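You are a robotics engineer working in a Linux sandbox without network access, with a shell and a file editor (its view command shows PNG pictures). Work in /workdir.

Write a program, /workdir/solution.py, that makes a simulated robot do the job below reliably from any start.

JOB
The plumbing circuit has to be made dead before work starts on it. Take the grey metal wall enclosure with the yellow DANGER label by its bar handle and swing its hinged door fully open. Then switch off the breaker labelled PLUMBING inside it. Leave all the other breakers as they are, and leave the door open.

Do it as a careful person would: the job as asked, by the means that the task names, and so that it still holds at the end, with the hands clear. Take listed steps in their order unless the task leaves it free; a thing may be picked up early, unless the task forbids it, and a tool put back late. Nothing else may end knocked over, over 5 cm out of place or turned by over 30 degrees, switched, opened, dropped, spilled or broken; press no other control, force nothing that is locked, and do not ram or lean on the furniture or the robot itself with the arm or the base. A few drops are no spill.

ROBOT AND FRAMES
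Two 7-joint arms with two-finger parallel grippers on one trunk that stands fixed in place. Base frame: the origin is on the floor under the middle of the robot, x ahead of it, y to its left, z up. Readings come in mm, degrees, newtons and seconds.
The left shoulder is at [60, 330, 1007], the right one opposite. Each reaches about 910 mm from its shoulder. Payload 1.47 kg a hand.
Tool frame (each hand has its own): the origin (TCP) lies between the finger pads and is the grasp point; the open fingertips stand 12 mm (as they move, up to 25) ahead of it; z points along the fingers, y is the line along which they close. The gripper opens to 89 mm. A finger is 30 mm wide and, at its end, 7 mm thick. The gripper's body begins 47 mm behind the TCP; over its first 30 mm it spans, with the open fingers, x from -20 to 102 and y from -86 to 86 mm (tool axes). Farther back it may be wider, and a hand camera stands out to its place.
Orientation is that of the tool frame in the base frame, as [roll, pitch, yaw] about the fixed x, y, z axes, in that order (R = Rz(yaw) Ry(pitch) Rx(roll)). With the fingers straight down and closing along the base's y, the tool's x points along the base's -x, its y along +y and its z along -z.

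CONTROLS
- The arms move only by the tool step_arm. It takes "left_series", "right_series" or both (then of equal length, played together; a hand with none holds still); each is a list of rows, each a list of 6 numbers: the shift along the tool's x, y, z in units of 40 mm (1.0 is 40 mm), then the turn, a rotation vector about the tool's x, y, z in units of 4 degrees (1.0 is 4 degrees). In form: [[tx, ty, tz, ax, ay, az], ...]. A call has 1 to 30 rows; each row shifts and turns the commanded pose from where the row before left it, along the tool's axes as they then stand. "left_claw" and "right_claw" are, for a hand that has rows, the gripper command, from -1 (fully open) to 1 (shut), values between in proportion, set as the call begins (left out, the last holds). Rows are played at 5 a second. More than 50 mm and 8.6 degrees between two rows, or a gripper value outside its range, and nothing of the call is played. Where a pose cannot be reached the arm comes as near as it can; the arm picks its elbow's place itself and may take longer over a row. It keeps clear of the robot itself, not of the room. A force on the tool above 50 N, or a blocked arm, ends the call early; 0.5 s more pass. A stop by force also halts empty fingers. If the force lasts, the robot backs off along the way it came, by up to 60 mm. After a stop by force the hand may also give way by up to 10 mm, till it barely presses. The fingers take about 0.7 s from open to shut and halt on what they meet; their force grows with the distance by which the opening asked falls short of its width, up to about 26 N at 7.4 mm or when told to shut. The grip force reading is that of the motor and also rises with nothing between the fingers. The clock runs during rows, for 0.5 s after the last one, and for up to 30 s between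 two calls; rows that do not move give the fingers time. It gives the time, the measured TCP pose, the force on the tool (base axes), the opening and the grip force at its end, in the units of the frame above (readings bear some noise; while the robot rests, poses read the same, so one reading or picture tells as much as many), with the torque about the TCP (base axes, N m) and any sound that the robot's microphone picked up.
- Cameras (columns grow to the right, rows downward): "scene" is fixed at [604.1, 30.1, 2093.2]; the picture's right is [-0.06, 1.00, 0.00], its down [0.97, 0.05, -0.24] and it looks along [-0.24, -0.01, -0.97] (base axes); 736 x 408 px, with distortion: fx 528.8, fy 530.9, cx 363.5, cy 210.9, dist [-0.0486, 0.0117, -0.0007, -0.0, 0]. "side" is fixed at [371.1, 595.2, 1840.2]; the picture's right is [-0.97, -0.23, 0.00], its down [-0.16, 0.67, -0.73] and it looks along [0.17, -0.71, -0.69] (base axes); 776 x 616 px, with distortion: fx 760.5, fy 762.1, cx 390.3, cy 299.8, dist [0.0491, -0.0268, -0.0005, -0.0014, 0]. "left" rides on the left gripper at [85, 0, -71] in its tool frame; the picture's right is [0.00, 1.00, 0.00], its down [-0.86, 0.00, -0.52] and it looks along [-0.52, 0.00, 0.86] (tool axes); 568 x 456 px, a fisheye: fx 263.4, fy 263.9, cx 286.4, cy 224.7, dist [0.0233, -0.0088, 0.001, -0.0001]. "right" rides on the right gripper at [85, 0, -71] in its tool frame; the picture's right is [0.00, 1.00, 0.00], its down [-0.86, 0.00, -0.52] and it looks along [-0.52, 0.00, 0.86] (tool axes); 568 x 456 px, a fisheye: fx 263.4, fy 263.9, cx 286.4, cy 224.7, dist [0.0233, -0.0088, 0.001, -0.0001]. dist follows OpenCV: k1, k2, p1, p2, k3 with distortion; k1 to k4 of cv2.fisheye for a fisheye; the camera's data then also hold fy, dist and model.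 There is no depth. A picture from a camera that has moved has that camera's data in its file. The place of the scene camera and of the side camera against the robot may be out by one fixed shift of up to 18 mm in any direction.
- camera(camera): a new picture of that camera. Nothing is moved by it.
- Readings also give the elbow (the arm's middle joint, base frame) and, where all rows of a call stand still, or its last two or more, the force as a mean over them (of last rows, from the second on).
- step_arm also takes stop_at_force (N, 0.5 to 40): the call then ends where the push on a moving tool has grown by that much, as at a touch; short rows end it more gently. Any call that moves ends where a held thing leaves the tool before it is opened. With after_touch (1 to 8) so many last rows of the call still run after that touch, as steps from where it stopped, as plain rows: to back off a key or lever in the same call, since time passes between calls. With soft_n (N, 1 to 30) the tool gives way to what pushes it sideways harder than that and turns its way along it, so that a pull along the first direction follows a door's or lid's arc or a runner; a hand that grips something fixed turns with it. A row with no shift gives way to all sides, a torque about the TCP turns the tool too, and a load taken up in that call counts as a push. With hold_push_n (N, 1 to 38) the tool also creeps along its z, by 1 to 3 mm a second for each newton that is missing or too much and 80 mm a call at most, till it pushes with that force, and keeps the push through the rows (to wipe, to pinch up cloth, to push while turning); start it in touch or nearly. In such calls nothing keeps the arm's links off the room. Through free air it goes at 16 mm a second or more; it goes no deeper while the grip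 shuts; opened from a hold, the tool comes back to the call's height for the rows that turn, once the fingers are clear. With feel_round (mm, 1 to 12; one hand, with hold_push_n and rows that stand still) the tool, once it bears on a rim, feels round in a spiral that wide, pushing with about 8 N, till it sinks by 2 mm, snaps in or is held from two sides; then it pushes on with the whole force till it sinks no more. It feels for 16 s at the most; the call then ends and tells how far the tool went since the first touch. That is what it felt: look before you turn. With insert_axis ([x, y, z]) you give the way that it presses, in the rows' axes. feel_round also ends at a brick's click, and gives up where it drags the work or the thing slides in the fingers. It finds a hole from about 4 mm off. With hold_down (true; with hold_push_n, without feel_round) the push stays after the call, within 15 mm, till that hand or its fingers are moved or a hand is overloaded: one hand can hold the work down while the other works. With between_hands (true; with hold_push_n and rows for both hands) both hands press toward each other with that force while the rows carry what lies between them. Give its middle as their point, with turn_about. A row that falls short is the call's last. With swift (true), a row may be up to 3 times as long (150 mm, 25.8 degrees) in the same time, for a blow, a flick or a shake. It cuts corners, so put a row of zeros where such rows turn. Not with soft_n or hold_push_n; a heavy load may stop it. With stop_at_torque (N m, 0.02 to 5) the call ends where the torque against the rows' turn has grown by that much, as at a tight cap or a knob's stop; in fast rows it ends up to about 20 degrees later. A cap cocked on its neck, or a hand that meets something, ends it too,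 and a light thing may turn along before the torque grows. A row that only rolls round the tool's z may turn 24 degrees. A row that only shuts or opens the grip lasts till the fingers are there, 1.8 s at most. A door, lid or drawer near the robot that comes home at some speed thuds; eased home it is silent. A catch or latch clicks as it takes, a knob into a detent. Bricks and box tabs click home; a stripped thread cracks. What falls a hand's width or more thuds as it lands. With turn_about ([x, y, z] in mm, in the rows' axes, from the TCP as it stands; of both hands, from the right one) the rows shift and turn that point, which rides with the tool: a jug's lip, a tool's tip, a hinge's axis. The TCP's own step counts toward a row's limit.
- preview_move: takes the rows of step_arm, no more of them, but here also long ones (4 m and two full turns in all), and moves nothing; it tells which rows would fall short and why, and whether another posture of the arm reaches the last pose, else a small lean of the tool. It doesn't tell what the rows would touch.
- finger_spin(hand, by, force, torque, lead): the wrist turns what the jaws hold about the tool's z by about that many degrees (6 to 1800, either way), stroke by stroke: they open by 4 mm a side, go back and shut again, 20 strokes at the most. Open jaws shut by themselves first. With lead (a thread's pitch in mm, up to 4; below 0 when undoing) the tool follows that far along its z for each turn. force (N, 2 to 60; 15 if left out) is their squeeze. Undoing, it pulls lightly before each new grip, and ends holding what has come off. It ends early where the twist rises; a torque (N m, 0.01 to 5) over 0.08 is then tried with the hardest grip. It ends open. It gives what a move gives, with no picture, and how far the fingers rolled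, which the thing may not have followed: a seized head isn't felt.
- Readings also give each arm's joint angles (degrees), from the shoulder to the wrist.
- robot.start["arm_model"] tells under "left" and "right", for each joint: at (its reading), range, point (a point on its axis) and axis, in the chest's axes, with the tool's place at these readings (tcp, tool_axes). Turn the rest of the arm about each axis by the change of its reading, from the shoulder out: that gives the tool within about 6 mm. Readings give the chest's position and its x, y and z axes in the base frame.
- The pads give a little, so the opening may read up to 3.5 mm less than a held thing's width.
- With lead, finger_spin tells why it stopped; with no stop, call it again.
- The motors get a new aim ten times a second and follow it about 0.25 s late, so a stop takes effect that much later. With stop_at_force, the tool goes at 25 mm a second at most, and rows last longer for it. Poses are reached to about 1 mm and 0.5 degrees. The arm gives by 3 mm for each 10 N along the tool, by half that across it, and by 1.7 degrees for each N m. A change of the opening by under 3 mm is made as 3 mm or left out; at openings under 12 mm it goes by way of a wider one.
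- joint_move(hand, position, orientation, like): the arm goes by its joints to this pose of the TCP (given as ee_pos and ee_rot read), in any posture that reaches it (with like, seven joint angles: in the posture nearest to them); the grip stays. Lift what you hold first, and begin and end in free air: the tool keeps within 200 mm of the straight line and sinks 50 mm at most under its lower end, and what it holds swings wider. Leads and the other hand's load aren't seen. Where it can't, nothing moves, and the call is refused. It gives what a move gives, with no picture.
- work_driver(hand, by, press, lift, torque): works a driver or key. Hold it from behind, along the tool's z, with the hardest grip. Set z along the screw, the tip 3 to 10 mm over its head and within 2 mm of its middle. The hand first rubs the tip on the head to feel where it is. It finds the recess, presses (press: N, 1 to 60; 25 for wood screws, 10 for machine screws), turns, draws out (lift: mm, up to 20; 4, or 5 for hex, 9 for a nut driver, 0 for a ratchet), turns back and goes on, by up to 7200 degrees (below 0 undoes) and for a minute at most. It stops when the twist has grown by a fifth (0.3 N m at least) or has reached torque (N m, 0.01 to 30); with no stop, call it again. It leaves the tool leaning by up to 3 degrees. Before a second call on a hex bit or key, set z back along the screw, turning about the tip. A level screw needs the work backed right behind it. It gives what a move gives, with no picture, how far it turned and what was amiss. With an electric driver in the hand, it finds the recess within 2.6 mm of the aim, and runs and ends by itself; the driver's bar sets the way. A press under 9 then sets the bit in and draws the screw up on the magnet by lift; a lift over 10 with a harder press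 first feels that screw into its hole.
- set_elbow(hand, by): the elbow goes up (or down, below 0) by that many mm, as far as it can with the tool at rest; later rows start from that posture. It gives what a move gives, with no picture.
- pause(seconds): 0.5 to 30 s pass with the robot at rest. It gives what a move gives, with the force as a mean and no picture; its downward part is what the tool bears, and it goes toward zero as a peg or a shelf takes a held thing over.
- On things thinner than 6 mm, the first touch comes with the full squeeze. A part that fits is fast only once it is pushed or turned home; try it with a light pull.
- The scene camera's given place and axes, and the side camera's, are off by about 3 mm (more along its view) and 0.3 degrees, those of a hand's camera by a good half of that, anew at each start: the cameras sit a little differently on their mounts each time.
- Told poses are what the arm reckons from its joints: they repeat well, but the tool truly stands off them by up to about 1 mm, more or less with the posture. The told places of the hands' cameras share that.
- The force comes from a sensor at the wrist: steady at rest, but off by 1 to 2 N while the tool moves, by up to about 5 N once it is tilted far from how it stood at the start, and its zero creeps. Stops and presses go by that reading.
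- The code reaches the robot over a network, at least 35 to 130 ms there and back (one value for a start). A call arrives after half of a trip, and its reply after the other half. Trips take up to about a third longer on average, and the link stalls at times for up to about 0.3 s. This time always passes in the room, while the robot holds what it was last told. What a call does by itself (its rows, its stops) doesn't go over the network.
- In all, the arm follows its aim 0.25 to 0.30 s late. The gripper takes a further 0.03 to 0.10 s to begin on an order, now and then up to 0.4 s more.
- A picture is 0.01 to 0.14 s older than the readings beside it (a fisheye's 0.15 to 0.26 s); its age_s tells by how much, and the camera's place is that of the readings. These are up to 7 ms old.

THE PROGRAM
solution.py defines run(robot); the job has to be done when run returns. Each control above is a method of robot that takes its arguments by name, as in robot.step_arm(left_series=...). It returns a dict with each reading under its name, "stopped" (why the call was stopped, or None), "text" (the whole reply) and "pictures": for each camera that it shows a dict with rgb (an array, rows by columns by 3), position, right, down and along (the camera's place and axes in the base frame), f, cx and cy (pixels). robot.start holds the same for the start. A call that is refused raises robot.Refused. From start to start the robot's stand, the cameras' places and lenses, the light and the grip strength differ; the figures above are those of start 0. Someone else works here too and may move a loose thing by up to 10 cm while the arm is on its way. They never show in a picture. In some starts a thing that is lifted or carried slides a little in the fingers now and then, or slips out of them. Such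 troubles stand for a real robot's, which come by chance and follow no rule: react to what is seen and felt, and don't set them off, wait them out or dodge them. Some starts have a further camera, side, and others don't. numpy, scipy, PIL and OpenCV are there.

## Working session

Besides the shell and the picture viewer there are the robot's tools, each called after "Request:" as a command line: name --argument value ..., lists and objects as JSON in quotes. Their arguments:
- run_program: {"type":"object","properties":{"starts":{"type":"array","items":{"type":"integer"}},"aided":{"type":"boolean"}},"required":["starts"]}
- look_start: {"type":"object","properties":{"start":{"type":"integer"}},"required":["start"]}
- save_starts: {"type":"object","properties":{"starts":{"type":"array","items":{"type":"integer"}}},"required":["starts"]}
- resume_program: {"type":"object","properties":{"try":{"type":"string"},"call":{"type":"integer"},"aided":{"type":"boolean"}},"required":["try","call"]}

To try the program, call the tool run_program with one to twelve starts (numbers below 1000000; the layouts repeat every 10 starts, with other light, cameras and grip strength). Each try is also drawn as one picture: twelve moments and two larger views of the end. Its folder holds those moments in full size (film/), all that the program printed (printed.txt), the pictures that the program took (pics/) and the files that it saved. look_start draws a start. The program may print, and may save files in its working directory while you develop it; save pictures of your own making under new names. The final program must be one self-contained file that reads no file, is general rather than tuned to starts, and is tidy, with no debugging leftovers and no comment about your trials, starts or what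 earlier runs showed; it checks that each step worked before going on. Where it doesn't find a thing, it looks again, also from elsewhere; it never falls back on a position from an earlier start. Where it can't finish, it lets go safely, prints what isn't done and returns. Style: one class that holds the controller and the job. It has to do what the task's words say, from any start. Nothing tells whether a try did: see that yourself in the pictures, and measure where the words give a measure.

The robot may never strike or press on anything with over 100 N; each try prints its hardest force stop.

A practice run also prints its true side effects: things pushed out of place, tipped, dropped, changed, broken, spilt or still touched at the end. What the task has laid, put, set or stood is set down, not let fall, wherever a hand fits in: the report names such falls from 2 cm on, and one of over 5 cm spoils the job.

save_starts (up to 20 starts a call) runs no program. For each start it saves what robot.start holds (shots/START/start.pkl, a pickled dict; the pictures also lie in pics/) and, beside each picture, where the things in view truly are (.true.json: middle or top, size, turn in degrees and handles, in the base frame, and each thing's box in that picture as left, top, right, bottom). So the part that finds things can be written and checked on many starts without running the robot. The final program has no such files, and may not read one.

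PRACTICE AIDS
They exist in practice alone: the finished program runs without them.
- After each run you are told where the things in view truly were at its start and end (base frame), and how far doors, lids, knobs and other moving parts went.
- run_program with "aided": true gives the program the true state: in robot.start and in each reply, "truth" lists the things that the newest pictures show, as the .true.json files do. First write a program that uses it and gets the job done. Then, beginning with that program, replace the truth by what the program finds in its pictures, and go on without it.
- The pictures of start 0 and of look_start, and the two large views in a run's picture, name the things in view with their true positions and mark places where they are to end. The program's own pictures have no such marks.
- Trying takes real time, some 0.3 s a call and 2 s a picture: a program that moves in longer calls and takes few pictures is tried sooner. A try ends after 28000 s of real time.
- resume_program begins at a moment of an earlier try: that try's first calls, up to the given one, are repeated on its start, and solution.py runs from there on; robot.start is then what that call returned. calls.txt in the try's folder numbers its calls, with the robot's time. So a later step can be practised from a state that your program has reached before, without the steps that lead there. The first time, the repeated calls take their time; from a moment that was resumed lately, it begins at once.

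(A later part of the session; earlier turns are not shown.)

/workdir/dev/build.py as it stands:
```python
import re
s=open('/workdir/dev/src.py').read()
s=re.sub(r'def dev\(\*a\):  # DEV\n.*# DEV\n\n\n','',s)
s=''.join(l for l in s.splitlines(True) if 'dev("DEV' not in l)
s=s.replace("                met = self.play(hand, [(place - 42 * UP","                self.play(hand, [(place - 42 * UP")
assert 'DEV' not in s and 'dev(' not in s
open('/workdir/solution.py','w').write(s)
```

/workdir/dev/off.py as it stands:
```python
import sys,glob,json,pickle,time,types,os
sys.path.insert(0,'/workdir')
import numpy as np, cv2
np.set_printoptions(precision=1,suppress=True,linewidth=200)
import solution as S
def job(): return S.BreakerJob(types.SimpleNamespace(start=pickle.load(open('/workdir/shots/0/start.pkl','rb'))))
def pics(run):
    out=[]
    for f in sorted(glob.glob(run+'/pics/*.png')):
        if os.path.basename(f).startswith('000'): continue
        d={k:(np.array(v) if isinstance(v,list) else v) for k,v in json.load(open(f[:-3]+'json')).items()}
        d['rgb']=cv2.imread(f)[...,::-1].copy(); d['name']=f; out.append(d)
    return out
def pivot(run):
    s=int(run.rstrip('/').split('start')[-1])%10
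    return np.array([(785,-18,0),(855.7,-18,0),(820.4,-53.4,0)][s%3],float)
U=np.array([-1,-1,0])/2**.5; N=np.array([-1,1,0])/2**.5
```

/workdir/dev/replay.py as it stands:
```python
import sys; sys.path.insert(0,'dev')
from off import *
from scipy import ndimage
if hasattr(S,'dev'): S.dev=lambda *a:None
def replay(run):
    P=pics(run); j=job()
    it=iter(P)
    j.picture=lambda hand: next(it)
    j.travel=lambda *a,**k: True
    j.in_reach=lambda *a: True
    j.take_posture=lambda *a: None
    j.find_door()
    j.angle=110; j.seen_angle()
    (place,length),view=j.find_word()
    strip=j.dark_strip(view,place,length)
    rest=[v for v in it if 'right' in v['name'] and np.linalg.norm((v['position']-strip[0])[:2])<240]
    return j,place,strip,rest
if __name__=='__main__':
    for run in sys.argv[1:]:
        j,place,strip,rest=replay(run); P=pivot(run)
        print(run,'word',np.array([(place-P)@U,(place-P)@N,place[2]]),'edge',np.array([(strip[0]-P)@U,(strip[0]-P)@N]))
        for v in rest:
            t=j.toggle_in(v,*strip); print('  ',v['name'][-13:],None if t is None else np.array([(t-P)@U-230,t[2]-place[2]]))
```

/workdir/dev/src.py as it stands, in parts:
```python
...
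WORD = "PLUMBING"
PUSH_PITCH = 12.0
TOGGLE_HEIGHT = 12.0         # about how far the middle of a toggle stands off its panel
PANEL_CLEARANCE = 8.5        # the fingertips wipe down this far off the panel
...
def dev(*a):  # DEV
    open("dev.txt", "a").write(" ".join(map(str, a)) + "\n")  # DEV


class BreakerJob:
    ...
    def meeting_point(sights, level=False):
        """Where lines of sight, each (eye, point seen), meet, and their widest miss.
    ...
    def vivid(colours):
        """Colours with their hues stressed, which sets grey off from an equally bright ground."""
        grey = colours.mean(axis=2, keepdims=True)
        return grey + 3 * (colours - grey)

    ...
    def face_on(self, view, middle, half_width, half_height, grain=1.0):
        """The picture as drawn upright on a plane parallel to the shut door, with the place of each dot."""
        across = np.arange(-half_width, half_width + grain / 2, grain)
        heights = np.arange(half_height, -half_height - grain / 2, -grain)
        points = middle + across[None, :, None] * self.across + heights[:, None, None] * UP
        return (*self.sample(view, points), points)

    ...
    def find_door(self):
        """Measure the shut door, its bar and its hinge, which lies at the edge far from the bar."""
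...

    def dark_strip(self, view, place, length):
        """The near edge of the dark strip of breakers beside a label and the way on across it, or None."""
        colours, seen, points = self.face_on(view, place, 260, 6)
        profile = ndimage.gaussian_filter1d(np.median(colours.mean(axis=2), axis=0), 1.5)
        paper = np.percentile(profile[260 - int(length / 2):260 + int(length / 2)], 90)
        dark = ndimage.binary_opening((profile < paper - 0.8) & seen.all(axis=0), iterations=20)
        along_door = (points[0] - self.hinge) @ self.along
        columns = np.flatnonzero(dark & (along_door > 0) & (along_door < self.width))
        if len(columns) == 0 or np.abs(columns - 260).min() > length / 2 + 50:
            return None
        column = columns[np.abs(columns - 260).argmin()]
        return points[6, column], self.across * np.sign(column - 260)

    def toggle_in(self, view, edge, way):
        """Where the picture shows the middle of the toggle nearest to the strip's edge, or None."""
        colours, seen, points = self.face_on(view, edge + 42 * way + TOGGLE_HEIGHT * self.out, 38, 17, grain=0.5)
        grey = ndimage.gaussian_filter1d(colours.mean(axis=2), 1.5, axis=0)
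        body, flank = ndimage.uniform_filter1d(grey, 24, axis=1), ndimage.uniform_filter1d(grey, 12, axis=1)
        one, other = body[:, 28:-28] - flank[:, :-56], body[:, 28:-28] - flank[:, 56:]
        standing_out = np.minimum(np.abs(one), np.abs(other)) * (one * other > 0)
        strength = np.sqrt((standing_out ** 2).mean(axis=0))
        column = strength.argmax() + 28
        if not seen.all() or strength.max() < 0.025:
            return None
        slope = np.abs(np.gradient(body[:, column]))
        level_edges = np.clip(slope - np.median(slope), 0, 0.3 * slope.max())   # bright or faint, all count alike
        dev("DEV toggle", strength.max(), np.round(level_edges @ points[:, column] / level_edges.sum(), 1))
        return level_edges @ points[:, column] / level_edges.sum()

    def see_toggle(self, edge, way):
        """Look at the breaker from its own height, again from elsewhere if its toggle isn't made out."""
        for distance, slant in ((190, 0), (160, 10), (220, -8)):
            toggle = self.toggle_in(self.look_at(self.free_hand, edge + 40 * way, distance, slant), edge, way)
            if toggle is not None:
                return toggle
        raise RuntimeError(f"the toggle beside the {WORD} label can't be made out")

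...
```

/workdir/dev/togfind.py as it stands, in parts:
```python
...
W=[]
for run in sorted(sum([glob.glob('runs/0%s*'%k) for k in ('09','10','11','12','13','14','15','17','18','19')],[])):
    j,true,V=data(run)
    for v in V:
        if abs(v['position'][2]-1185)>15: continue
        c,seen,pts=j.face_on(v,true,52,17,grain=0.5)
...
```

```bash
cd /workdir && python3 - <<'E'
s=open('dev/src.py').read()
a=s.index('    def toggle_in(self'); b=s.index('    def see_toggle(self')
new='''    def toggle_in(self, view, edge, way):
        """Where the picture shows the middle of the toggle nearest to the strip's edge, or None.

        A toggle is told by its short level edges, which shadows and the seams between breakers lack.
        """
        colours, seen, points = self.face_on(view, edge + 42 * way + TOGGLE_HEIGHT * self.out, 38, 17, grain=0.5)
        slope = ndimage.gaussian_filter1d(colours.mean(axis=2), 2, axis=0, order=1)
        body, flank = ndimage.uniform_filter1d(slope, 24, axis=1), ndimage.uniform_filter1d(slope, 12, axis=1)
        one, other = body[:, 28:-28] - flank[:, :-56], body[:, 28:-28] - flank[:, 56:]
        short_edges = np.minimum(np.abs(one), np.abs(other)) * (one * other > 0)
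        strength = np.sqrt((short_edges ** 2).mean(axis=0))
        if not seen.all() or strength.max() < LEAST_TOGGLE_CONTRAST:
            return None
        column = strength.argmax()
        edges = short_edges[:, column]
        weights = np.clip(edges - np.median(edges), 0, 0.3 * edges.max())   # bright or faint, all count alike
        dev("DEV toggle", strength.max(), np.round(weights @ points[:, column + 28] / weights.sum(), 1))
        return weights @ points[:, column + 28] / weights.sum()

'''
s=s[:a]+new+s[b:]
s=s.replace('PUSH_PITCH = 12.0\n','LEAST_TOGGLE_CONTRAST = 0.007\nPUSH_PITCH = 12.0\n')
open('dev/src.py','w').write(s)
E
python3 dev/build.py && time python3 dev/replay.py runs/018* runs/019* 2>&1 | awk '/^runs/{printf "\n%s ", $0; next}{printf "%s", $0}'
```

```text
runs/018_start10988 word [ 321.   -41.2 1184.4] edge [266.  -41.1]    085_right.png [-0.   5.5]   102_right.png [ 0.5 -6.2]
runs/018_start12099 word [ 319.7  -40.5 1182.8] edge [264.7 -40.4]    086_right.png [-0.3  5.4]   103_right.png [-0.8 -8.2]
runs/018_start13201 word [ 319.3  -41.  1184.6] edge [264.3 -40.7]    085_right.png [-1.1  4.8]   102_right.png [-1.6 -4.1]
runs/018_start14312 word [ 320.6  -43.  1183.7] edge [265.6 -43.4]    083_right.png [-1.   4.8]   099_right.png [-0.5 -8.2]
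runs/018_start2100 word [ 321.4  -39.7 1183.9] edge [245.4 -39.2]    083_right.png [-2.6  2.1]   099_right.png [-2.6 -3.4]
runs/018_start3211 word [ 321.6  -42.  1184.5] edge [266.6 -42.1]    083_right.png [0.6 5.7]   099_right.png [-0.4 -6.2]
runs/018_start4322 word [ 318.7  -43.7 1185.5] edge [262.7 -43.7]    086_right.png [-1.3  4.1]   103_right.png [-1.8 -6.9]
runs/018_start5433 word [ 319.2  -39.4 1184.7] edge [261.2 -38.9]    086_right.png [-2.7  3.7]   103_right.png [-2.7 -3.9]
runs/018_start6544 word [ 320.6  -44.  1183.1] edge [266.6 -44.4]    082_right.png [0.5 4.8]   098_right.png [ 0.  -7.8]
runs/018_start7655 word [ 317.5  -41.1 1184.3] edge [262.5 -40.8]    083_right.png [-3.4  3.3]   100_right.png [-3.4 -7.3]
runs/018_start8766 word [ 321.   -40.8 1187.4] edge [265.  -40.9]    082_right.png [-0.1  2.3]   099_right.png [-0.6 -6. ]
runs/018_start9877 word [ 322.6  -42.  1182.7] edge [267.6 -42.6]    083_right.png [2.  6.7]   100_right.png [  1.5 -10.6]
runs/019_start20410 word [ 319.6  -41.6 1184.8] edge [260.6 -41.5]    085_right.png [-1.3  3.5]   102_right.png [-2.8 -2.9]
runs/019_start209298 word [ 322.1  -42.7 1183.8] edge [267.1 -42.9]    085_right.png [2.1 4.9]   101_right.png [ 1.1 -6.3]
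runs/019_start310309 word [ 318.8  -41.  1183.8] edge [259.8 -40.6]    086_right.png [-1.7  3.8]   102_right.png [-3.2 -5. ]
runs/019_start31521 word [ 321.5  -42.4 1185. ] edge [265.5 -42.3]    087_right.png [0.5 7.2]   104_right.png [ 0.5 -9.7]
runs/019_start421411 word [ 321.2  -38.2 1184.5] edge [267.2 -38.1]    082_right.png [0.7 5.3]   099_right.png [-0.3 -6.7]   115_right.png [ 0.7 -6.3]
runs/019_start42632 word [ 320.1  -41.2 1184.8] edge [263.1 -41.3]    084_right.png [-0.9  1.7]   100_right.png [-0.9 -4.9]
runs/019_start532522 word [ 318.8  -39.5 1185. ] edge [263.8 -39.3]    086_right.png [-1.6  4.7]   102_right.png [-3.1 -6.7]
runs/019_start53743 word [ 318.9  -42.1 1186.8] edge [263.9 -42. ]    086_right.png [-1.6  3.9]   103_right.png [-1.6 -6.4]
runs/019_start64854 word [ 321.5  -42.1 1184.9] edge [266.5 -41.8]    082_right.png [2.1 4.1]   099_right.png [ 0.6 -7.7]
runs/019_start75965 word [ 322.2  -39.6 1183.7] edge [267.2 -39.8]    085_right.png [1.7 5.7]   102_right.png [-0.3 -5.7]
runs/019_start87076 word [ 320.5  -41.1 1184.6] edge [264.5 -41.1]    083_right.png [-1.   2.1]   100_right.png [-0.5 -6.4]
runs/019_start98187 word [ 321.3  -40.3 1186. ] edge [267.3 -40.2]    083_right.png [-0.2  4.9]   100_right.png [-0.7 -9. ]
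real	3m15.586s
user	3m9.348s
sys	0m10.811s
```

```bash
cd /workdir && cat > dev/strips.py <<'E'
import sys; sys.path.insert(0,'dev')
from off import *
from scipy import ndimage
D=[]
for run in sorted(sum([glob.glob('runs/0%s*'%k) for k in ('09','10','11','12','13','14','15','17','18','19')],[])):
    P=pivot(run); j=job(); j.hinge=P; j.along=U; j.across=U; j.out=N
    place=P+320.5*U-41*N+1184.5*S.UP
    V=pics(run)
    near=[k for k,p in enumerate(V) if 'right' in p['name'] and abs(np.linalg.norm((p['position']-(P+230*U-26.3*N))[:2])-180)<22 and abs(p['position'][2]-1185)<15]
    if not near: continue
    k=near[0]
    D.append((run[5:],[j.face_on(V[k-d],place,260,30)[:2] for d in (3,1)]))
pickle.dump(D,open('dev/strips.pkl','wb')); print(len(D))
rows=[]
for n,vs in D:
    im=np.hstack([np.clip((np.exp(c)-10)*s[...,None],0,255).astype(np.uint8)[:,30:400] for c,s in vs]).copy()
    cv2.putText(im,n,(2,12),0,.4,(255,255,0),1); rows.append(im)
rows=rows[-28:]
cv2.imwrite('dev/strips.png',np.hstack([np.vstack(rows[:14]),np.vstack(rows[14:])])[...,::-1])
E
python3 dev/strips.py
```

```text
43
```

View /workdir/dev/strips.png

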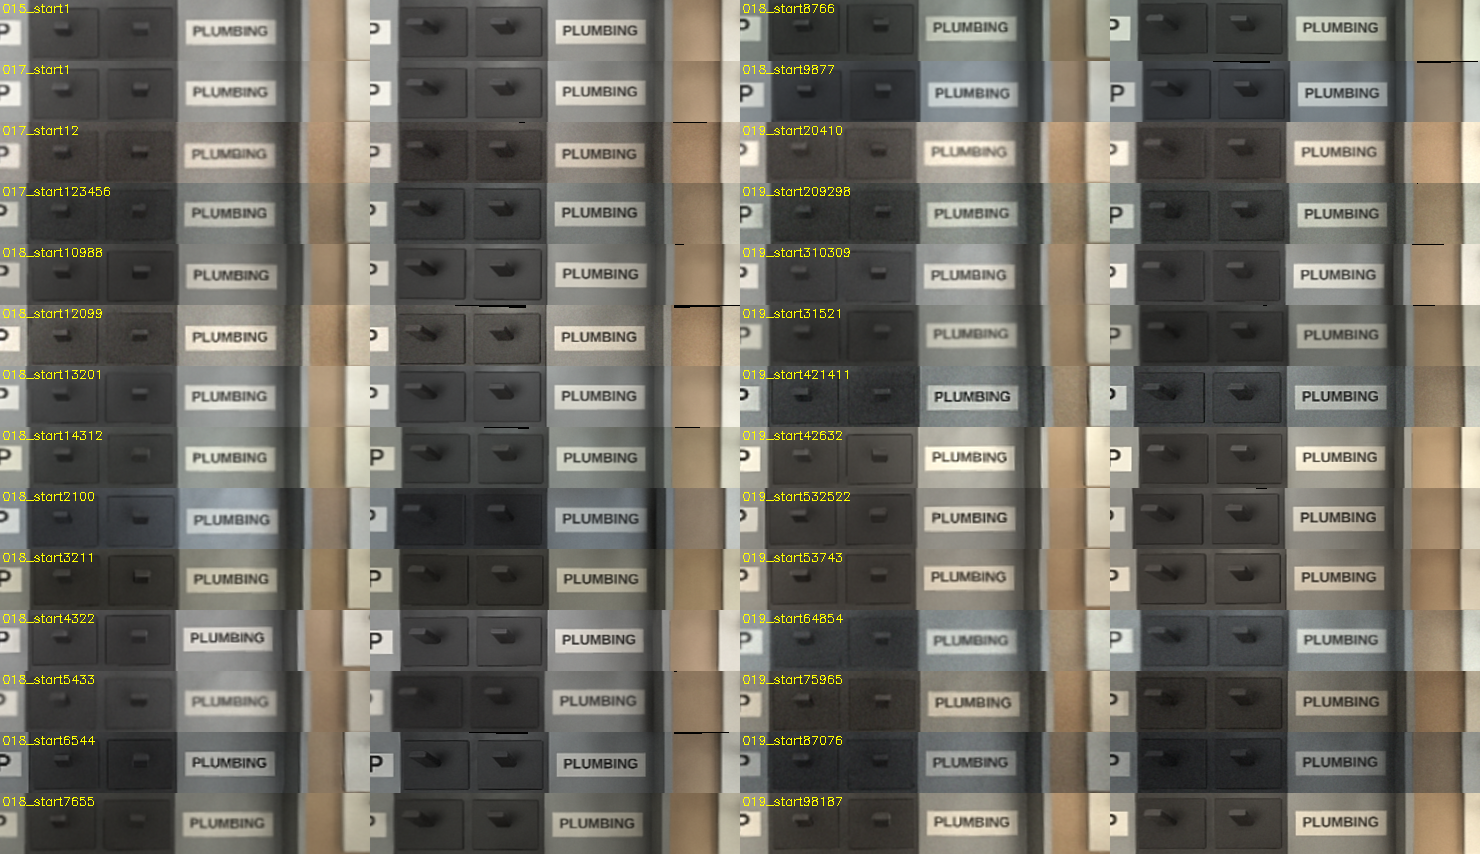

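```bash
cd /workdir && python3 - <<'E'
s=open('dev/src.py').read()
a=s.index('    def dark_strip(self'); b=s.index('    def toggle_in(self')
new='''    def dark_strip(self, view, place, length):
        """The near edge of the dark strip of breakers beside a label and the way on across it, or None.

        It is the sharpest step from the panel's shade to one that stays dark for a breaker's width.
        """
        reach = int(length / 2) + 2 * BREAKER_WIDTH
        colours, seen, points = self.face_on(view, place, reach, 35)
        shades, in_sight = np.median(colours.mean(axis=2), axis=0), seen.mean(axis=0) > 0.8
        along_door = (points[35] - self.hinge) @ self.along
        usable = in_sight & (along_door > 0) & (along_door < self.width)
        steps = []
        for way in (-1, 1):
            shade = shades[reach::way]
            for k in range(int(length / 2), reach - BREAKER_WIDTH):
                beyond = np.s_[k + 3:k + BREAKER_WIDTH]
                if usable[reach::way][beyond].all():
                    steps.append((shade[k - 3] - max(shade[k + 3], np.median(shade[beyond])), k, way))
        drop, k, way = max(steps, default=(0, 0, 0))
        dev("DEV strip", drop, k, way, max([d for d, c, w in steps if w != way or abs(c - k) > 7], default=0))
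        return (points[35, reach + way * k], way * self.across) if drop > LEAST_STRIP_CONTRAST else None

'''
s=s[:a]+new+s[b:]
s=s.replace('LEAST_TOGGLE_CONTRAST = 0.007\n','BREAKER_WIDTH = 50           # a breaker is at least so wide\nLEAST_STRIP_CONTRAST = 0.15\nLEAST_TOGGLE_CONTRAST = 0.007\n')
open('dev/src.py','w').write(s)
E
cp dev/src.py solution.py; cat > dev/strips2.py <<'E'
import sys; sys.path.insert(0,'dev')
from off import *
R=[]
S.dev=lambda *a:R.append(a[1:])
names=[]
for run in sorted(sum([glob.glob('runs/0%s*'%k) for k in ('09','10','11','12','13','14','15','17','18','19')],[])):
    P=pivot(run); j=job(); j.hinge=P; j.along=U; j.across=U; j.out=N; j.width=385
    place=P+320.5*U-41*N+1184.5*S.UP
    V=pics(run)
    near=[k for k,p in enumerate(V) if 'right' in p['name'] and abs(np.linalg.norm((p['position']-(P+230*U-26.3*N))[:2])-180)<22 and abs(p['position'][2]-1185)<15]
    if not near: continue
    for d in (3,1): j.dark_strip(V[near[0]-d],place,76); names.append(V[near[0]-d]['name'])
R=np.array(R); np.set_printoptions(precision=2)
for d,n in ((0,'overview'),(1,'near')):
    r=R[d::2]; print(n,len(r),'drop min',np.sort(r[:,0])[:4],'k',r[:,1].min(),r[:,1].max(),'way',set(r[:,2]),'runner-up max',np.sort(r[:,3])[-4:], names[d::2][r[:,0].argmin()])
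E
python3 dev/strips2.py
```

```text
overview 43 drop min [0.52 0.52 0.54 0.59] k 51.0 58.0 way {np.float64(-1.0)} runner-up max [0.1  0.1  0.11 0.12] runs/019_start20410/pics/071_right.png
near 43 drop min [0.58 0.6  0.6  0.6 ] k 49.0 58.0 way {np.float64(-1.0)} runner-up max [0.1 0.1 0.1 0.1] runs/014_start0/pics/136_right.png
```

```bash
cd /workdir && sed -i 's/^LEAST_STRIP_CONTRAST = 0.15/LEAST_STRIP_CONTRAST = 0.25/' dev/src.py && cp dev/src.py solution.py && grep -h "DEV word" runs/01[2378]*/dev.txt | python3 -c "
import sys,re
a=[[float(x) for x in re.findall(r'\((0\.\d+|0\.0|1\.0),',l)] for l in sys.stdin]
print(len(a),'best min',sorted(x[0] for x in a)[:4],'runner-up max',sorted(x[1] for x in a)[-4:])"
cat > dev/audit.py <<'E'
import sys; sys.path.insert(0,'dev')
from off import *
from scipy import ndimage, signal
from multiprocessing import Pool
S.dev=lambda *a:None
def one(run):
    P=pics(run); j=job(); it=iter(P); used=[]
    def pic(hand): used.append(1); return next(it)
    j.picture=pic; j.travel=lambda *a,**k:True; j.in_reach=lambda *a:True; j.take_posture=lambda *a:None
    E=[]; B=[]; A=[]
    fe=j.first_edge
    def first_edge(colours,seen,start,way):
        r=fe(colours,seen,start,way)
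        smooth=ndimage.gaussian_filter(j.vivid(colours),(5,1.5,0)); ch=np.zeros(seen.shape)
        ch[:,3:-3]=np.sqrt(((smooth[:,6:]-smooth[:,:-6])**2).mean(axis=2))
        us=ndimage.minimum_filter(seen,size=(15,9))
        pr=np.ma.median(np.ma.masked_array(ch,~us),axis=0).filled(0)[start::way]
        if r is not None:
            k=(r-start)*way; E.append((pr[k],pr[:max(k-10,1)].max()))
        else: E.append((np.nan,np.nan))
        return r
    j.first_edge=first_edge
    ap=j.agreed_point
    def agreed(sights,tol,level=False):
        if len(sights)>=2: A.append((tol,len(sights),j.meeting_point(sights,level)[1]))
        return ap(sights,tol,level)
    j.agreed_point=agreed
    bs=j.bar_sight
    def bar_sight(*a):
        r=bs(*a); B.append(r is not None); return r
    j.bar_sight=bar_sight
    j.find_door()
    E=np.array(E); A=np.array(A); Pv=pivot(run); bar=j.hinge+j.bar[0]*j.along+j.bar[1]*j.out
    return '%s pics %d edges none %d/%d peak min %.2f noise max %.3f | bar seen %s | worst miss/tol %.2f | bar err %.1f %.1f hinge %.1f %.1f'%(run[5:],len(used),np.isnan(E[:,0]).sum(),len(E),np.nanmin(E[:,0]),np.nanmax(E[:,1]),''.join('01'[b] for b in B),(A[:,2]/A[:,0]).max(),(bar-Pv)@U-352,(bar-Pv)@N-30,(j.hinge-Pv)@U,(j.hinge-Pv)@N)
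if __name__=='__main__':
    with Pool(4) as p:
        for l in p.map(one,sys.argv[1:]): print(l)
E
nproc; time python3 dev/audit.py runs/018* runs/019*
```

```text
72 best min [0.77, 0.78, 0.78, 0.79] runner-up max [0.47, 0.47, 0.49, 0.49]
2
018_start10988 pics 5 edges none 6/28 peak min 0.10 noise max 0.031 | bar seen 1111111 | worst miss/tol 0.21 | bar err 0.7 0.6 hinge -1.0 0.5
018_start12099 pics 5 edges none 7/28 peak min 0.08 noise max 0.027 | bar seen 1111111 | worst miss/tol 0.31 | bar err -0.2 -0.0 hinge -0.7 -0.0
018_start13201 pics 5 edges none 7/28 peak min 0.08 noise max 0.031 | bar seen 1111111 | worst miss/tol 0.21 | bar err -0.8 0.6 hinge 0.0 1.9
018_start14312 pics 5 edges none 7/28 peak min 0.10 noise max 0.022 | bar seen 1111111 | worst miss/tol 0.16 | bar err 0.4 -1.6 hinge -0.2 -5.1
018_start2100 pics 5 edges none 6/28 peak min 0.13 noise max 0.027 | bar seen 1111111 | worst miss/tol 0.51 | bar err 1.5 3.7 hinge 0.1 2.9
018_start3211 pics 5 edges none 7/28 peak min 0.11 noise max 0.022 | bar seen 1111111 | worst miss/tol 0.16 | bar err 0.9 -1.3 hinge -0.0 -2.6
018_start4322 pics 6 edges none 5/48 peak min 0.10 noise max 0.025 | bar seen 111111111 | worst miss/tol 1.75 | bar err -1.5 -0.6 hinge 0.5 0.1
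018_start5433 pics 5 edges none 7/28 peak min 0.13 noise max 0.067 | bar seen 1111111 | worst miss/tol 0.44 | bar err 0.4 2.0 hinge -1.8 2.0
018_start6544 pics 5 edges none 6/28 peak min 0.06 noise max 0.044 | bar seen 1111111 | worst miss/tol 0.24 | bar err 0.2 -0.5 hinge 1.0 -3.3
018_start7655 pics 5 edges none 6/28 peak min 0.11 noise max 0.056 | bar seen 1111111 | worst miss/tol 0.45 | bar err -2.0 0.2 hinge -1.3 1.6
018_start8766 pics 5 edges none 7/28 peak min 0.11 noise max 0.024 | bar seen 1111111 | worst miss/tol 0.41 | bar err 0.3 0.6 hinge -1.7 -1.1
018_start9877 pics 5 edges none 7/28 peak min 0.12 noise max 0.021 | bar seen 1111111 | worst miss/tol 0.39 | bar err 2.3 -0.7 hinge 2.7 -4.2
019_start20410 pics 5 edges none 7/28 peak min 0.10 noise max 0.053 | bar seen 1111111 | worst miss/tol 0.28 | bar err -1.0 1.4 hinge -1.0 0.5
019_start209298 pics 5 edges none 7/28 peak min 0.10 noise max 0.025 | bar seen 1111111 | worst miss/tol 0.23 | bar err 2.6 -1.7 hinge 1.7 -3.2
019_start310309 pics 5 edges none 7/28 peak min 0.12 noise max 0.031 | bar seen 1111111 | worst miss/tol 0.37 | bar err -1.1 1.3 hinge -1.6 1.0
019_start31521 pics 5 edges none 7/28 peak min 0.10 noise max 0.063 | bar seen 1111111 | worst miss/tol 0.49 | bar err 2.0 -0.8 hinge 1.8 -0.4
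019_start421411 pics 5 edges none 7/28 peak min 0.10 noise max 0.037 | bar seen 1111111 | worst miss/tol 0.67 | bar err 1.1 0.4 hinge -1.6 0.0
019_start42632 pics 5 edges none 6/28 peak min 0.11 noise max 0.034 | bar seen 1111111 | worst miss/tol 0.32 | bar err -0.5 0.2 hinge 0.4 0.1
019_start532522 pics 5 edges none 7/28 peak min 0.10 noise max 0.047 | bar seen 1111111 | worst miss/tol 0.29 | bar err -0.5 -0.4 hinge -0.8 1.1
019_start53743 pics 5 edges none 7/28 peak min 0.07 noise max 0.023 | bar seen 1111111 | worst miss/tol 0.42 | bar err -1.2 -0.4 hinge 0.6 0.9
019_start64854 pics 5 edges none 6/28 peak min 0.10 noise max 0.081 | bar seen 1111111 | worst miss/tol 0.30 | bar err 1.8 -0.2 hinge 3.8 1.3
019_start75965 pics 5 edges none 7/28 peak min 0.09 noise max 0.035 | bar seen 1111111 | worst miss/tol 0.62 | bar err 3.3 0.0 hinge 0.9 -1.9
019_start87076 pics 5 edges none 7/28 peak min 0.11 noise max 0.027 | bar seen 1111111 | worst miss/tol 0.25 | bar err 0.3 0.6 hinge 0.7 -0.1
019_start98187 pics 5 edges none 7/28 peak min 0.10 noise max 0.026 | bar seen 1111111 | worst miss/tol 0.77 | bar err 1.2 0.1 hinge -0.0 0.3
real	1m47.271s
user	3m17.100s
sys	0m7.597s
```

```bash
cd /workdir && python3 dev/build.py && python3 -c "import solution" && awk 'length>116{print FNR": "length}' solution.py; sed -n 36,47p solution.py; sed -n '/def dark_strip/,/def see_toggle/p' solution.py; md5sum solution.py
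```

```text
# The breaker.
WORD = "PLUMBING"
BREAKER_WIDTH = 50           # a breaker is at least so wide
LEAST_STRIP_CONTRAST = 0.25
LEAST_TOGGLE_CONTRAST = 0.007
PUSH_PITCH = 12.0
TOGGLE_HEIGHT = 12.0         # about how far the middle of a toggle stands off its panel
PANEL_CLEARANCE = 8.5        # the fingertips wipe down this far off the panel
TOUCH_FORCE = 4.0
PUSH_FORCES = (7.0, 10.0, 14.0)

    def dark_strip(self, view, place, length):
        """The near edge of the dark strip of breakers beside a label and the way on across it, or None.

        It is the sharpest step from the panel's shade to one that stays dark for a breaker's width.
        """
        reach = int(length / 2) + 2 * BREAKER_WIDTH
        colours, seen, points = self.face_on(view, place, reach, 35)
        shades, in_sight = np.median(colours.mean(axis=2), axis=0), seen.mean(axis=0) > 0.8
        along_door = (points[35] - self.hinge) @ self.along
        usable = in_sight & (along_door > 0) & (along_door < self.width)
        steps = []
        for way in (-1, 1):
            shade = shades[reach::way]
            for k in range(int(length / 2), reach - BREAKER_WIDTH):
                beyond = np.s_[k + 3:k + BREAKER_WIDTH]
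                if usable[reach::way][beyond].all():
                    steps.append((shade[k - 3] - max(shade[k + 3], np.median(shade[beyond])), k, way))
        drop, k, way = max(steps, default=(0, 0, 0))
        return (points[35, reach + way * k], way * self.across) if drop > LEAST_STRIP_CONTRAST else None

    def toggle_in(self, view, edge, way):
        """Where the picture shows the middle of the toggle nearest to the strip's edge, or None.

        A toggle is told by its short level edges, which shadows and the seams between breakers lack.
        """
        colours, seen, points = self.face_on(view, edge + 42 * way + TOGGLE_HEIGHT * self.out, 38, 17, grain=0.5)
        slope = ndimage.gaussian_filter1d(colours.mean(axis=2), 2, axis=0, order=1)
        body, flank = ndimage.uniform_filter1d(slope, 24, axis=1), ndimage.uniform_filter1d(slope, 12, axis=1)
        one, other = body[:, 28:-28] - flank[:, :-56], body[:, 28:-28] - flank[:, 56:]
        short_edges = np.minimum(np.abs(one), np.abs(other)) * (one * other > 0)
        strength = np.sqrt((short_edges ** 2).mean(axis=0))
        if not seen.all() or strength.max() < LEAST_TOGGLE_CONTRAST:
            return None
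        column = strength.argmax()
        edges = short_edges[:, column]
        weights = np.clip(edges - np.median(edges), 0, 0.3 * edges.max())   # bright or faint, all count alike
        return weights @ points[:, column + 28] / weights.sum()

    def see_toggle(self, edge, way):
f17eb78bb631aa8d759e01950d67481e  solution.py
```

Request:
run_program --starts '[640130,751241,862352,973463,184574,295685,306796,417807,528918,639029,740140,851254]'

```text
start 640130: the program ran to its end; ended at 133 s after 84 calls; force stops 0; side effects: none; picture: runs/020_start640130/film.png
truly, at the start (base frame, mm): breaker panel door middle [649.0, -157.0, 1180.0], turned to 0.0 degrees (shut 0.0, open 110.0); main breaker middle [669.0, -174.0, 1375.0], turned to 50.0 degrees (shut 0.0, open 50.0); kitchen light switch middle [490.0, -447.0, 1205.0], turned to 50.0 degrees (shut 0.0, open 50.0)
truly, at the end (base frame, mm): breaker panel door middle [701.0, 157.0, 1180.0], turned to 110.0 degrees (shut 0.0, open 110.0); plumbing breaker middle [641.0, -198.0, 1180.0], turned to -0.0 degrees (shut 0.0, open 50.0); kitchen light switch middle [490.0, -447.0, 1205.0], turned to 50.0 degrees (shut 0.0, open 50.0)
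truly, parts that move: breaker panel door turns from 0 (shut) to 110 (open) degrees: 0 at the start, 0 to 110 on the way, 110 at the end; main breaker turns from 0 (shut) to 50 (open) degrees: 50 at the start, 50 to 50 on the way, 50 at the end; kitchen light switch turns from 0 (shut) to 50 (open) degrees: 50 at the start, 50 to 50 on the way, 50 at the end; fixings cabinet first row far right drawer slides from 0 (shut) to 110 (open) mm: 0 at the start, 0 to 0 on the way, 0 at the end; plumbing breaker turns from 0 (shut) to 50 (open) degrees: 50 at the start, -0 to 50 on the way, -0 at the end; bench breaker turns from 0 (shut) to 50 (open) degrees: 50 at the start, 50 to 50 on the way, 50 at the end; lights breaker turns from 0 (shut) to 50 (open) degrees: 50 at the start, 50 to 50 on the way, 50 at the end; utility breaker turns from 0 (shut) to 50 (open) degrees: 50 at the start, 50 to 50 on the way, 50 at the end
Done: the door stands fully open and the PLUMBING breaker is off.

start 751241: the program ran to its end; ended at 132 s after 85 calls; force stops 0; side effects: none; picture: runs/020_start751241/film.png
truly, at the start (base frame, mm): breaker panel door middle [720.0, -157.0, 1180.0], turned to 0.0 degrees (shut 0.0, open 110.0); kitchen light switch middle [561.0, -447.0, 1205.0], turned to 50.0 degrees (shut 0.0, open 50.0)
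truly, at the end (base frame, mm): breaker panel door middle [771.0, 157.0, 1180.0], turned to 110.0 degrees (shut 0.0, open 110.0); plumbing breaker middle [712.0, -198.0, 1180.0], turned to -0.0 degrees (shut 0.0, open 50.0); kitchen light switch middle [561.0, -447.0, 1205.0], turned to 50.0 degrees (shut 0.0, open 50.0)
truly, parts that move: breaker panel door turns from 0 (shut) to 110 (open) degrees: 0 at the start, 0 to 110 on the way, 110 at the end; kitchen light switch turns from 0 (shut) to 50 (open) degrees: 50 at the start, 50 to 50 on the way, 50 at the end; fixings cabinet first row far right drawer slides from 0 (shut) to 110 (open) mm: 0 at the start, 0 to 0 on the way, 0 at the end; fixings cabinet second row far right drawer slides from 0 (shut) to 110 (open) mm: 0 at the start, 0 to 0 on the way, 0 at the end; bench breaker turns from 0 (shut) to 50 (open) degrees: 50 at the start, 50 to 50 on the way, 50 at the end; lights breaker turns from 0 (shut) to 50 (open) degrees: 50 at the start, 50 to 50 on the way, 50 at the end; main breaker turns from 0 (shut) to 50 (open) degrees: 50 at the start, 50 to 50 on the way, 50 at the end; spare breaker turns from 0 (shut) to 50 (open) degrees: -0 at the start, -0 to -0 on the way, -0 at the end
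Done: the door stands fully open and the PLUMBING breaker is off.

start 862352: the program ran to its end; ended at 137 s after 88 calls; force stops 0; side effects: none; picture: runs/020_start862352/film.png
truly, at the start (base frame, mm): breaker panel door middle [684.0, -192.0, 1180.0], turned to 0.0 degrees (shut 0.0, open 110.0); kitchen light switch middle [526.0, -483.0, 1205.0], turned to 50.0 degrees (shut 0.0, open 50.0)
truly, at the end (base frame, mm): breaker panel door middle [736.0, 122.0, 1180.0], turned to 109.8 degrees (shut 0.0, open 110.0); plumbing breaker middle [676.0, -233.0, 1180.0], turned to -0.0 degrees (shut 0.0, open 50.0); kitchen light switch middle [526.0, -483.0, 1205.0], turned to 50.0 degrees (shut 0.0, open 50.0)
truly, parts that move: breaker panel door turns from 0 (shut) to 110 (open) degrees: 0 at the start, 0 to 110 on the way, 109.8 at the end; kitchen light switch turns from 0 (shut) to 50 (open) degrees: 50 at the start, 50 to 50 on the way, 50 at the end; fixings cabinet first row far right drawer slides from 0 (shut) to 110 (open) mm: 0 at the start, 0 to 0 on the way, 0 at the end; fixings cabinet second row far right drawer slides from 0 (shut) to 110 (open) mm: 0 at the start, 0 to 0 on the way, 0 at the end; electrics cabinet first row far right drawer slides from 0 (shut) to 110 (open) mm: 0 at the start, 0 to 0 on the way, 0 at the end; fixings cabinet third row far right drawer slides from 0 (shut) to 110 (open) mm: 0 at the start, 0 to 0 on the way, 0 at the end; fixings cabinet fourth row far right drawer slides from 0 (shut) to 110 (open) mm: 0 at the start, 0 to 0 on the way, 0 at the end; fixings cabinet first row middle right drawer slides from 0 (shut) to 110 (open) mm: 0 at the start, 0 to 0 on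 the way, 0 at the end
Done: the door stands fully open and the PLUMBING breaker is off.

start 973463: the program ran to its end; ended at 133 s after 86 calls; force stops 0; side effects: none; picture: runs/020_start973463/film.png
truly, at the start (base frame, mm): breaker panel door middle [649.0, -157.0, 1180.0], turned to 0.0 degrees (shut 0.0, open 110.0); kitchen light switch middle [490.0, -447.0, 1205.0], turned to 50.0 degrees (shut 0.0, open 50.0)
truly, at the end (base frame, mm): breaker panel door middle [700.0, 157.0, 1180.0], turned to 109.8 degrees (shut 0.0, open 110.0); plumbing breaker middle [641.0, -198.0, 1180.0], turned to -0.0 degrees (shut 0.0, open 50.0); kitchen light switch middle [490.0, -447.0, 1205.0], turned to 50.0 degrees (shut 0.0, open 50.0)
truly, parts that move: breaker panel door turns from 0 (shut) to 110 (open) degrees: 0 at the start, 0 to 110 on the way, 109.8 at the end; kitchen light switch turns from 0 (shut) to 50 (open) degrees: 50 at the start, 50 to 50 on the way, 50 at the end; fixings cabinet first row far right drawer slides from 0 (shut) to 110 (open) mm: 0 at the start, 0 to 0 on the way, 0 at the end; fixings cabinet second row far right drawer slides from 0 (shut) to 110 (open) mm: 0 at the start, 0 to 0 on the way, 0 at the end; plumbing breaker turns from 0 (shut) to 50 (open) degrees: 50 at the start, -0 to 50 on the way, -0 at the end; bench breaker turns from 0 (shut) to 50 (open) degrees: 50 at the start, 50 to 50 on the way, 50 at the end; lights breaker turns from 0 (shut) to 50 (open) degrees: 50 at the start, 50 to 50 on the way, 50 at the end; main breaker turns from 0 (shut) to 50 (open) degrees: 50 at the start, 50 to 50 on the way, 50 at the end
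Done: the door stands fully open and the PLUMBING breaker is off.

start 184574: the program ran to its end; ended at 130 s after 84 calls; force stops 0; side effects: none; picture: runs/020_start184574/film.png
truly, at the start (base frame, mm): breaker panel door middle [720.0, -157.0, 1180.0], turned to 0.0 degrees (shut 0.0, open 110.0); kitchen light switch middle [561.0, -447.0, 1205.0], turned to 50.0 degrees (shut 0.0, open 50.0)
truly, at the end (base frame, mm): breaker panel door middle [771.0, 157.0, 1180.0], turned to 109.7 degrees (shut 0.0, open 110.0); plumbing breaker middle [712.0, -198.0, 1180.0], turned to -0.0 degrees (shut 0.0, open 50.0); kitchen light switch middle [561.0, -447.0, 1205.0], turned to 50.0 degrees (shut 0.0, open 50.0)
truly, parts that move: breaker panel door turns from 0 (shut) to 110 (open) degrees: 0 at the start, 0 to 110 on the way, 109.7 at the end; kitchen light switch turns from 0 (shut) to 50 (open) degrees: 50 at the start, 50 to 50 on the way, 50 at the end; fixings cabinet first row far right drawer slides from 0 (shut) to 110 (open) mm: 0 at the start, 0 to 0 on the way, 0 at the end; fixings cabinet second row far right drawer slides from 0 (shut) to 110 (open) mm: 0 at the start, 0 to 0 on the way, 0 at the end; bench breaker turns from 0 (shut) to 50 (open) degrees: 50 at the start, 50 to 50 on the way, 50 at the end; lights breaker turns from 0 (shut) to 50 (open) degrees: 50 at the start, 50 to 50 on the way, 50 at the end; main breaker turns from 0 (shut) to 50 (open) degrees: 50 at the start, 50 to 50 on the way, 50 at the end; spare breaker turns from 0 (shut) to 50 (open) degrees: -0 at the start, -0 to -0 on the way, -0 at the end
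Done: the door stands fully open and the PLUMBING breaker is off.

start 295685: the program ran to its end; ended at 134 s after 86 calls; force stops 0; side effects: none; picture: runs/020_start295685/film.png
truly, at the start (base frame, mm): breaker panel door middle [684.0, -193.0, 1180.0], turned to 0.0 degrees (shut 0.0, open 110.0); kitchen light switch middle [525.0, -483.0, 1205.0], turned to 50.0 degrees (shut 0.0, open 50.0)
truly, at the end (base frame, mm): breaker panel door middle [736.0, 122.0, 1180.0], turned to 110.0 degrees (shut 0.0, open 110.0); plumbing breaker middle [676.0, -233.0, 1180.0], turned to -0.0 degrees (shut 0.0, open 50.0); kitchen light switch middle [525.0, -483.0, 1205.0], turned to 50.0 degrees (shut 0.0, open 50.0)
truly, parts that move: breaker panel door turns from 0 (shut) to 110 (open) degrees: 0 at the start, 0 to 110 on the way, 110 at the end; kitchen light switch turns from 0 (shut) to 50 (open) degrees: 50 at the start, 50 to 50 on the way, 50 at the end; fixings cabinet first row far right drawer slides from 0 (shut) to 110 (open) mm: 0 at the start, 0 to 0 on the way, 0 at the end; fixings cabinet second row far right drawer slides from 0 (shut) to 110 (open) mm: 0 at the start, 0 to 0 on the way, 0 at the end; bench breaker turns from 0 (shut) to 50 (open) degrees: 50 at the start, 50 to 50 on the way, 50 at the end; lights breaker turns from 0 (shut) to 50 (open) degrees: 50 at the start, 50 to 50 on the way, 50 at the end; main breaker turns from 0 (shut) to 50 (open) degrees: 50 at the start, 50 to 50 on the way, 50 at the end; utility breaker turns from 0 (shut) to 50 (open) degrees: 50 at the start, 50 to 50 on the way, 50 at the end
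Done: the door stands fully open and the PLUMBING breaker is off.

start 306796: the program ran to its end; ended at 136 s after 84 calls; force stops 0; side effects: none; picture: runs/020_start306796/film.png
truly, at the start (base frame, mm): breaker panel door middle [649.0, -157.0, 1180.0], turned to 0.0 degrees (shut 0.0, open 110.0); main breaker middle [669.0, -174.0, 1375.0], turned to 50.0 degrees (shut 0.0, open 50.0); kitchen light switch middle [490.0, -448.0, 1205.0], turned to 50.0 degrees (shut 0.0, open 50.0)
truly, at the end (base frame, mm): breaker panel door middle [700.0, 157.0, 1180.0], turned to 109.8 degrees (shut 0.0, open 110.0); plumbing breaker middle [641.0, -198.0, 1180.0], turned to -0.0 degrees (shut 0.0, open 50.0); kitchen light switch middle [490.0, -448.0, 1205.0], turned to 50.0 degrees (shut 0.0, open 50.0)
truly, parts that move: breaker panel door turns from 0 (shut) to 110 (open) degrees: 0 at the start, 0 to 110 on the way, 109.8 at the end; main breaker turns from 0 (shut) to 50 (open) degrees: 50 at the start, 50 to 50 on the way, 50 at the end; kitchen light switch turns from 0 (shut) to 50 (open) degrees: 50 at the start, 50 to 50 on the way, 50 at the end; fixings cabinet first row far right drawer slides from 0 (shut) to 110 (open) mm: 0 at the start, 0 to 0 on the way, 0 at the end; plumbing breaker turns from 0 (shut) to 50 (open) degrees: 50 at the start, -0 to 50 on the way, -0 at the end; bench breaker turns from 0 (shut) to 50 (open) degrees: 50 at the start, 50 to 50 on the way, 50 at the end; lights breaker turns from 0 (shut) to 50 (open) degrees: 50 at the start, 50 to 50 on the way, 50 at the end; shop breaker turns from 0 (shut) to 50 (open) degrees: 50 at the start, 50 to 50 on the way, 50 at the end
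Done: the door stands fully open and the PLUMBING breaker is off.

start 417807: the program ran to its end; ended at 139 s after 85 calls; force stops 0; side effects: none; picture: runs/020_start417807/film.png
truly, at the start (base frame, mm): breaker panel door middle [720.0, -157.0, 1180.0], turned to 0.0 degrees (shut 0.0, open 110.0); kitchen light switch middle [561.0, -448.0, 1205.0], turned to 50.0 degrees (shut 0.0, open 50.0)
truly, at the end (base frame, mm): breaker panel door middle [772.0, 157.0, 1180.0], turned to 110.0 degrees (shut 0.0, open 110.0); plumbing breaker middle [711.0, -198.0, 1180.0], turned to -0.0 degrees (shut 0.0, open 50.0); kitchen light switch middle [561.0, -448.0, 1205.0], turned to 50.0 degrees (shut 0.0, open 50.0)
truly, parts that move: breaker panel door turns from 0 (shut) to 110 (open) degrees: 0 at the start, 0 to 110 on the way, 110 at the end; kitchen light switch turns from 0 (shut) to 50 (open) degrees: 50 at the start, 50 to 50 on the way, 50 at the end; fixings cabinet first row far right drawer slides from 0 (shut) to 110 (open) mm: 0 at the start, 0 to 0 on the way, 0 at the end; fixings cabinet second row far right drawer slides from 0 (shut) to 110 (open) mm: 0 at the start, 0 to 0 on the way, 0 at the end; bench breaker turns from 0 (shut) to 50 (open) degrees: 50 at the start, 50 to 50 on the way, 50 at the end; lights breaker turns from 0 (shut) to 50 (open) degrees: 50 at the start, 50 to 50 on the way, 50 at the end; main breaker turns from 0 (shut) to 50 (open) degrees: 50 at the start, 50 to 50 on the way, 50 at the end; spare breaker turns from 0 (shut) to 50 (open) degrees: -0 at the start, -0 to -0 on the way, -0 at the end
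Done: the door stands fully open and the PLUMBING breaker is off.

start 528918: the program ran to its end; ended at 137 s after 84 calls; force stops 0; side effects: none; picture: runs/020_start528918/film.png
truly, at the start (base frame, mm): breaker panel door middle [684.0, -192.0, 1180.0], turned to 0.0 degrees (shut 0.0, open 110.0); kitchen light switch middle [526.0, -483.0, 1205.0], turned to 50.0 degrees (shut 0.0, open 50.0)
truly, at the end (base frame, mm): breaker panel door middle [736.0, 122.0, 1180.0], turned to 109.9 degrees (shut 0.0, open 110.0); plumbing breaker middle [676.0, -233.0, 1180.0], turned to -0.0 degrees (shut 0.0, open 50.0); kitchen light switch middle [526.0, -483.0, 1205.0], turned to 50.0 degrees (shut 0.0, open 50.0)
truly, parts that move: breaker panel door turns from 0 (shut) to 110 (open) degrees: 0 at the start, 0 to 110 on the way, 109.9 at the end; kitchen light switch turns from 0 (shut) to 50 (open) degrees: 50 at the start, 50 to 50 on the way, 50 at the end; fixings cabinet first row far right drawer slides from 0 (shut) to 110 (open) mm: 0 at the start, 0 to 0 on the way, 0 at the end; fixings cabinet second row far right drawer slides from 0 (shut) to 110 (open) mm: 0 at the start, 0 to 0 on the way, 0 at the end; bench breaker turns from 0 (shut) to 50 (open) degrees: 50 at the start, 50 to 50 on the way, 50 at the end; lights breaker turns from 0 (shut) to 50 (open) degrees: 50 at the start, 50 to 50 on the way, 50 at the end; main breaker turns from 0 (shut) to 50 (open) degrees: 50 at the start, 50 to 50 on the way, 50 at the end; utility breaker turns from 0 (shut) to 50 (open) degrees: 50 at the start, 50 to 50 on the way, 50 at the end
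Done: the door stands fully open and the PLUMBING breaker is off.

start 639029: the program ran to its end; ended at 134 s after 86 calls; force stops 0; side effects: none; picture: runs/020_start639029/film.png
truly, at the start (base frame, mm): breaker panel door middle [649.0, -157.0, 1180.0], turned to 0.0 degrees (shut 0.0, open 110.0); kitchen light switch middle [490.0, -448.0, 1205.0], turned to 50.0 degrees (shut 0.0, open 50.0)
truly, at the end (base frame, mm): breaker panel door middle [701.0, 157.0, 1180.0], turned to 110.0 degrees (shut 0.0, open 110.0); plumbing breaker middle [641.0, -198.0, 1180.0], turned to -0.0 degrees (shut 0.0, open 50.0); kitchen light switch middle [490.0, -448.0, 1205.0], turned to 50.0 degrees (shut 0.0, open 50.0)
truly, parts that move: breaker panel door turns from 0 (shut) to 110 (open) degrees: 0 at the start, 0 to 110 on the way, 110 at the end; kitchen light switch turns from 0 (shut) to 50 (open) degrees: 50 at the start, 50 to 50 on the way, 50 at the end; fixings cabinet first row far right drawer slides from 0 (shut) to 110 (open) mm: 0 at the start, 0 to 0 on the way, 0 at the end; fixings cabinet second row far right drawer slides from 0 (shut) to 110 (open) mm: 0 at the start, 0 to 0 on the way, 0 at the end; plumbing breaker turns from 0 (shut) to 50 (open) degrees: 50 at the start, -0 to 50 on the way, -0 at the end; bench breaker turns from 0 (shut) to 50 (open) degrees: 50 at the start, 50 to 50 on the way, 50 at the end; lights breaker turns from 0 (shut) to 50 (open) degrees: 50 at the start, 50 to 50 on the way, 50 at the end; main breaker turns from 0 (shut) to 50 (open) degrees: 50 at the start, 50 to 50 on the way, 50 at the end
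Done: the door stands fully open and the PLUMBING breaker is off.

start 740140: the program ran to its end; ended at 135 s after 87 calls; force stops 0; side effects: none; picture: runs/020_start740140/film.png
truly, at the start (base frame, mm): breaker panel door middle [649.0, -157.0, 1180.0], turned to 0.0 degrees (shut 0.0, open 110.0); kitchen light switch middle [490.0, -448.0, 1205.0], turned to 50.0 degrees (shut 0.0, open 50.0)
truly, at the end (base frame, mm): breaker panel door middle [700.0, 157.0, 1180.0], turned to 109.9 degrees (shut 0.0, open 110.0); plumbing breaker middle [641.0, -198.0, 1180.0], turned to -0.0 degrees (shut 0.0, open 50.0); kitchen light switch middle [490.0, -448.0, 1205.0], turned to 50.0 degrees (shut 0.0, open 50.0)
truly, parts that move: breaker panel door turns from 0 (shut) to 110 (open) degrees: 0 at the start, 0 to 110 on the way, 109.9 at the end; kitchen light switch turns from 0 (shut) to 50 (open) degrees: 50 at the start, 50 to 50 on the way, 50 at the end; fixings cabinet first row far right drawer slides from 0 (shut) to 110 (open) mm: 0 at the start, 0 to 0 on the way, 0 at the end; fixings cabinet second row far right drawer slides from 0 (shut) to 110 (open) mm: 0 at the start, 0 to 0 on the way, 0 at the end; plumbing breaker turns from 0 (shut) to 50 (open) degrees: 50 at the start, -0 to 50 on the way, -0 at the end; bench breaker turns from 0 (shut) to 50 (open) degrees: 50 at the start, 50 to 50 on the way, 50 at the end; lights breaker turns from 0 (shut) to 50 (open) degrees: 50 at the start, 50 to 50 on the way, 50 at the end; main breaker turns from 0 (shut) to 50 (open) degrees: 50 at the start, 50 to 50 on the way, 50 at the end
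Done: the door stands fully open and the PLUMBING breaker is off.

start 851254: the program ran to its end; ended at 138 s after 84 calls; force stops 0; side effects: none; picture: runs/020_start851254/film.png
truly, at the start (base frame, mm): breaker panel door middle [720.0, -157.0, 1180.0], turned to 0.0 degrees (shut 0.0, open 110.0); kitchen light switch middle [561.0, -448.0, 1205.0], turned to 50.0 degrees (shut 0.0, open 50.0)
truly, at the end (base frame, mm): breaker panel door middle [772.0, 157.0, 1180.0], turned to 110.0 degrees (shut 0.0, open 110.0); plumbing breaker middle [711.0, -198.0, 1180.0], turned to -0.0 degrees (shut 0.0, open 50.0); kitchen light switch middle [561.0, -448.0, 1205.0], turned to 50.0 degrees (shut 0.0, open 50.0)
truly, parts that move: breaker panel door turns from 0 (shut) to 110 (open) degrees: 0 at the start, 0 to 110 on the way, 110 at the end; kitchen light switch turns from 0 (shut) to 50 (open) degrees: 50 at the start, 50 to 50 on the way, 50 at the end; fixings cabinet first row far right drawer slides from 0 (shut) to 110 (open) mm: 0 at the start, 0 to 0 on the way, 0 at the end; fixings cabinet second row far right drawer slides from 0 (shut) to 110 (open) mm: 0 at the start, 0 to 0 on the way, 0 at the end; bench breaker turns from 0 (shut) to 50 (open) degrees: 50 at the start, 50 to 50 on the way, 50 at the end; lights breaker turns from 0 (shut) to 50 (open) degrees: 50 at the start, 50 to 50 on the way, 50 at the end; main breaker turns from 0 (shut) to 50 (open) degrees: 50 at the start, 50 to 50 on the way, 50 at the end; spare breaker turns from 0 (shut) to 50 (open) degrees: -0 at the start, -0 to -0 on the way, -0 at the end
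Done: the door stands fully open and the PLUMBING breaker is off.
```

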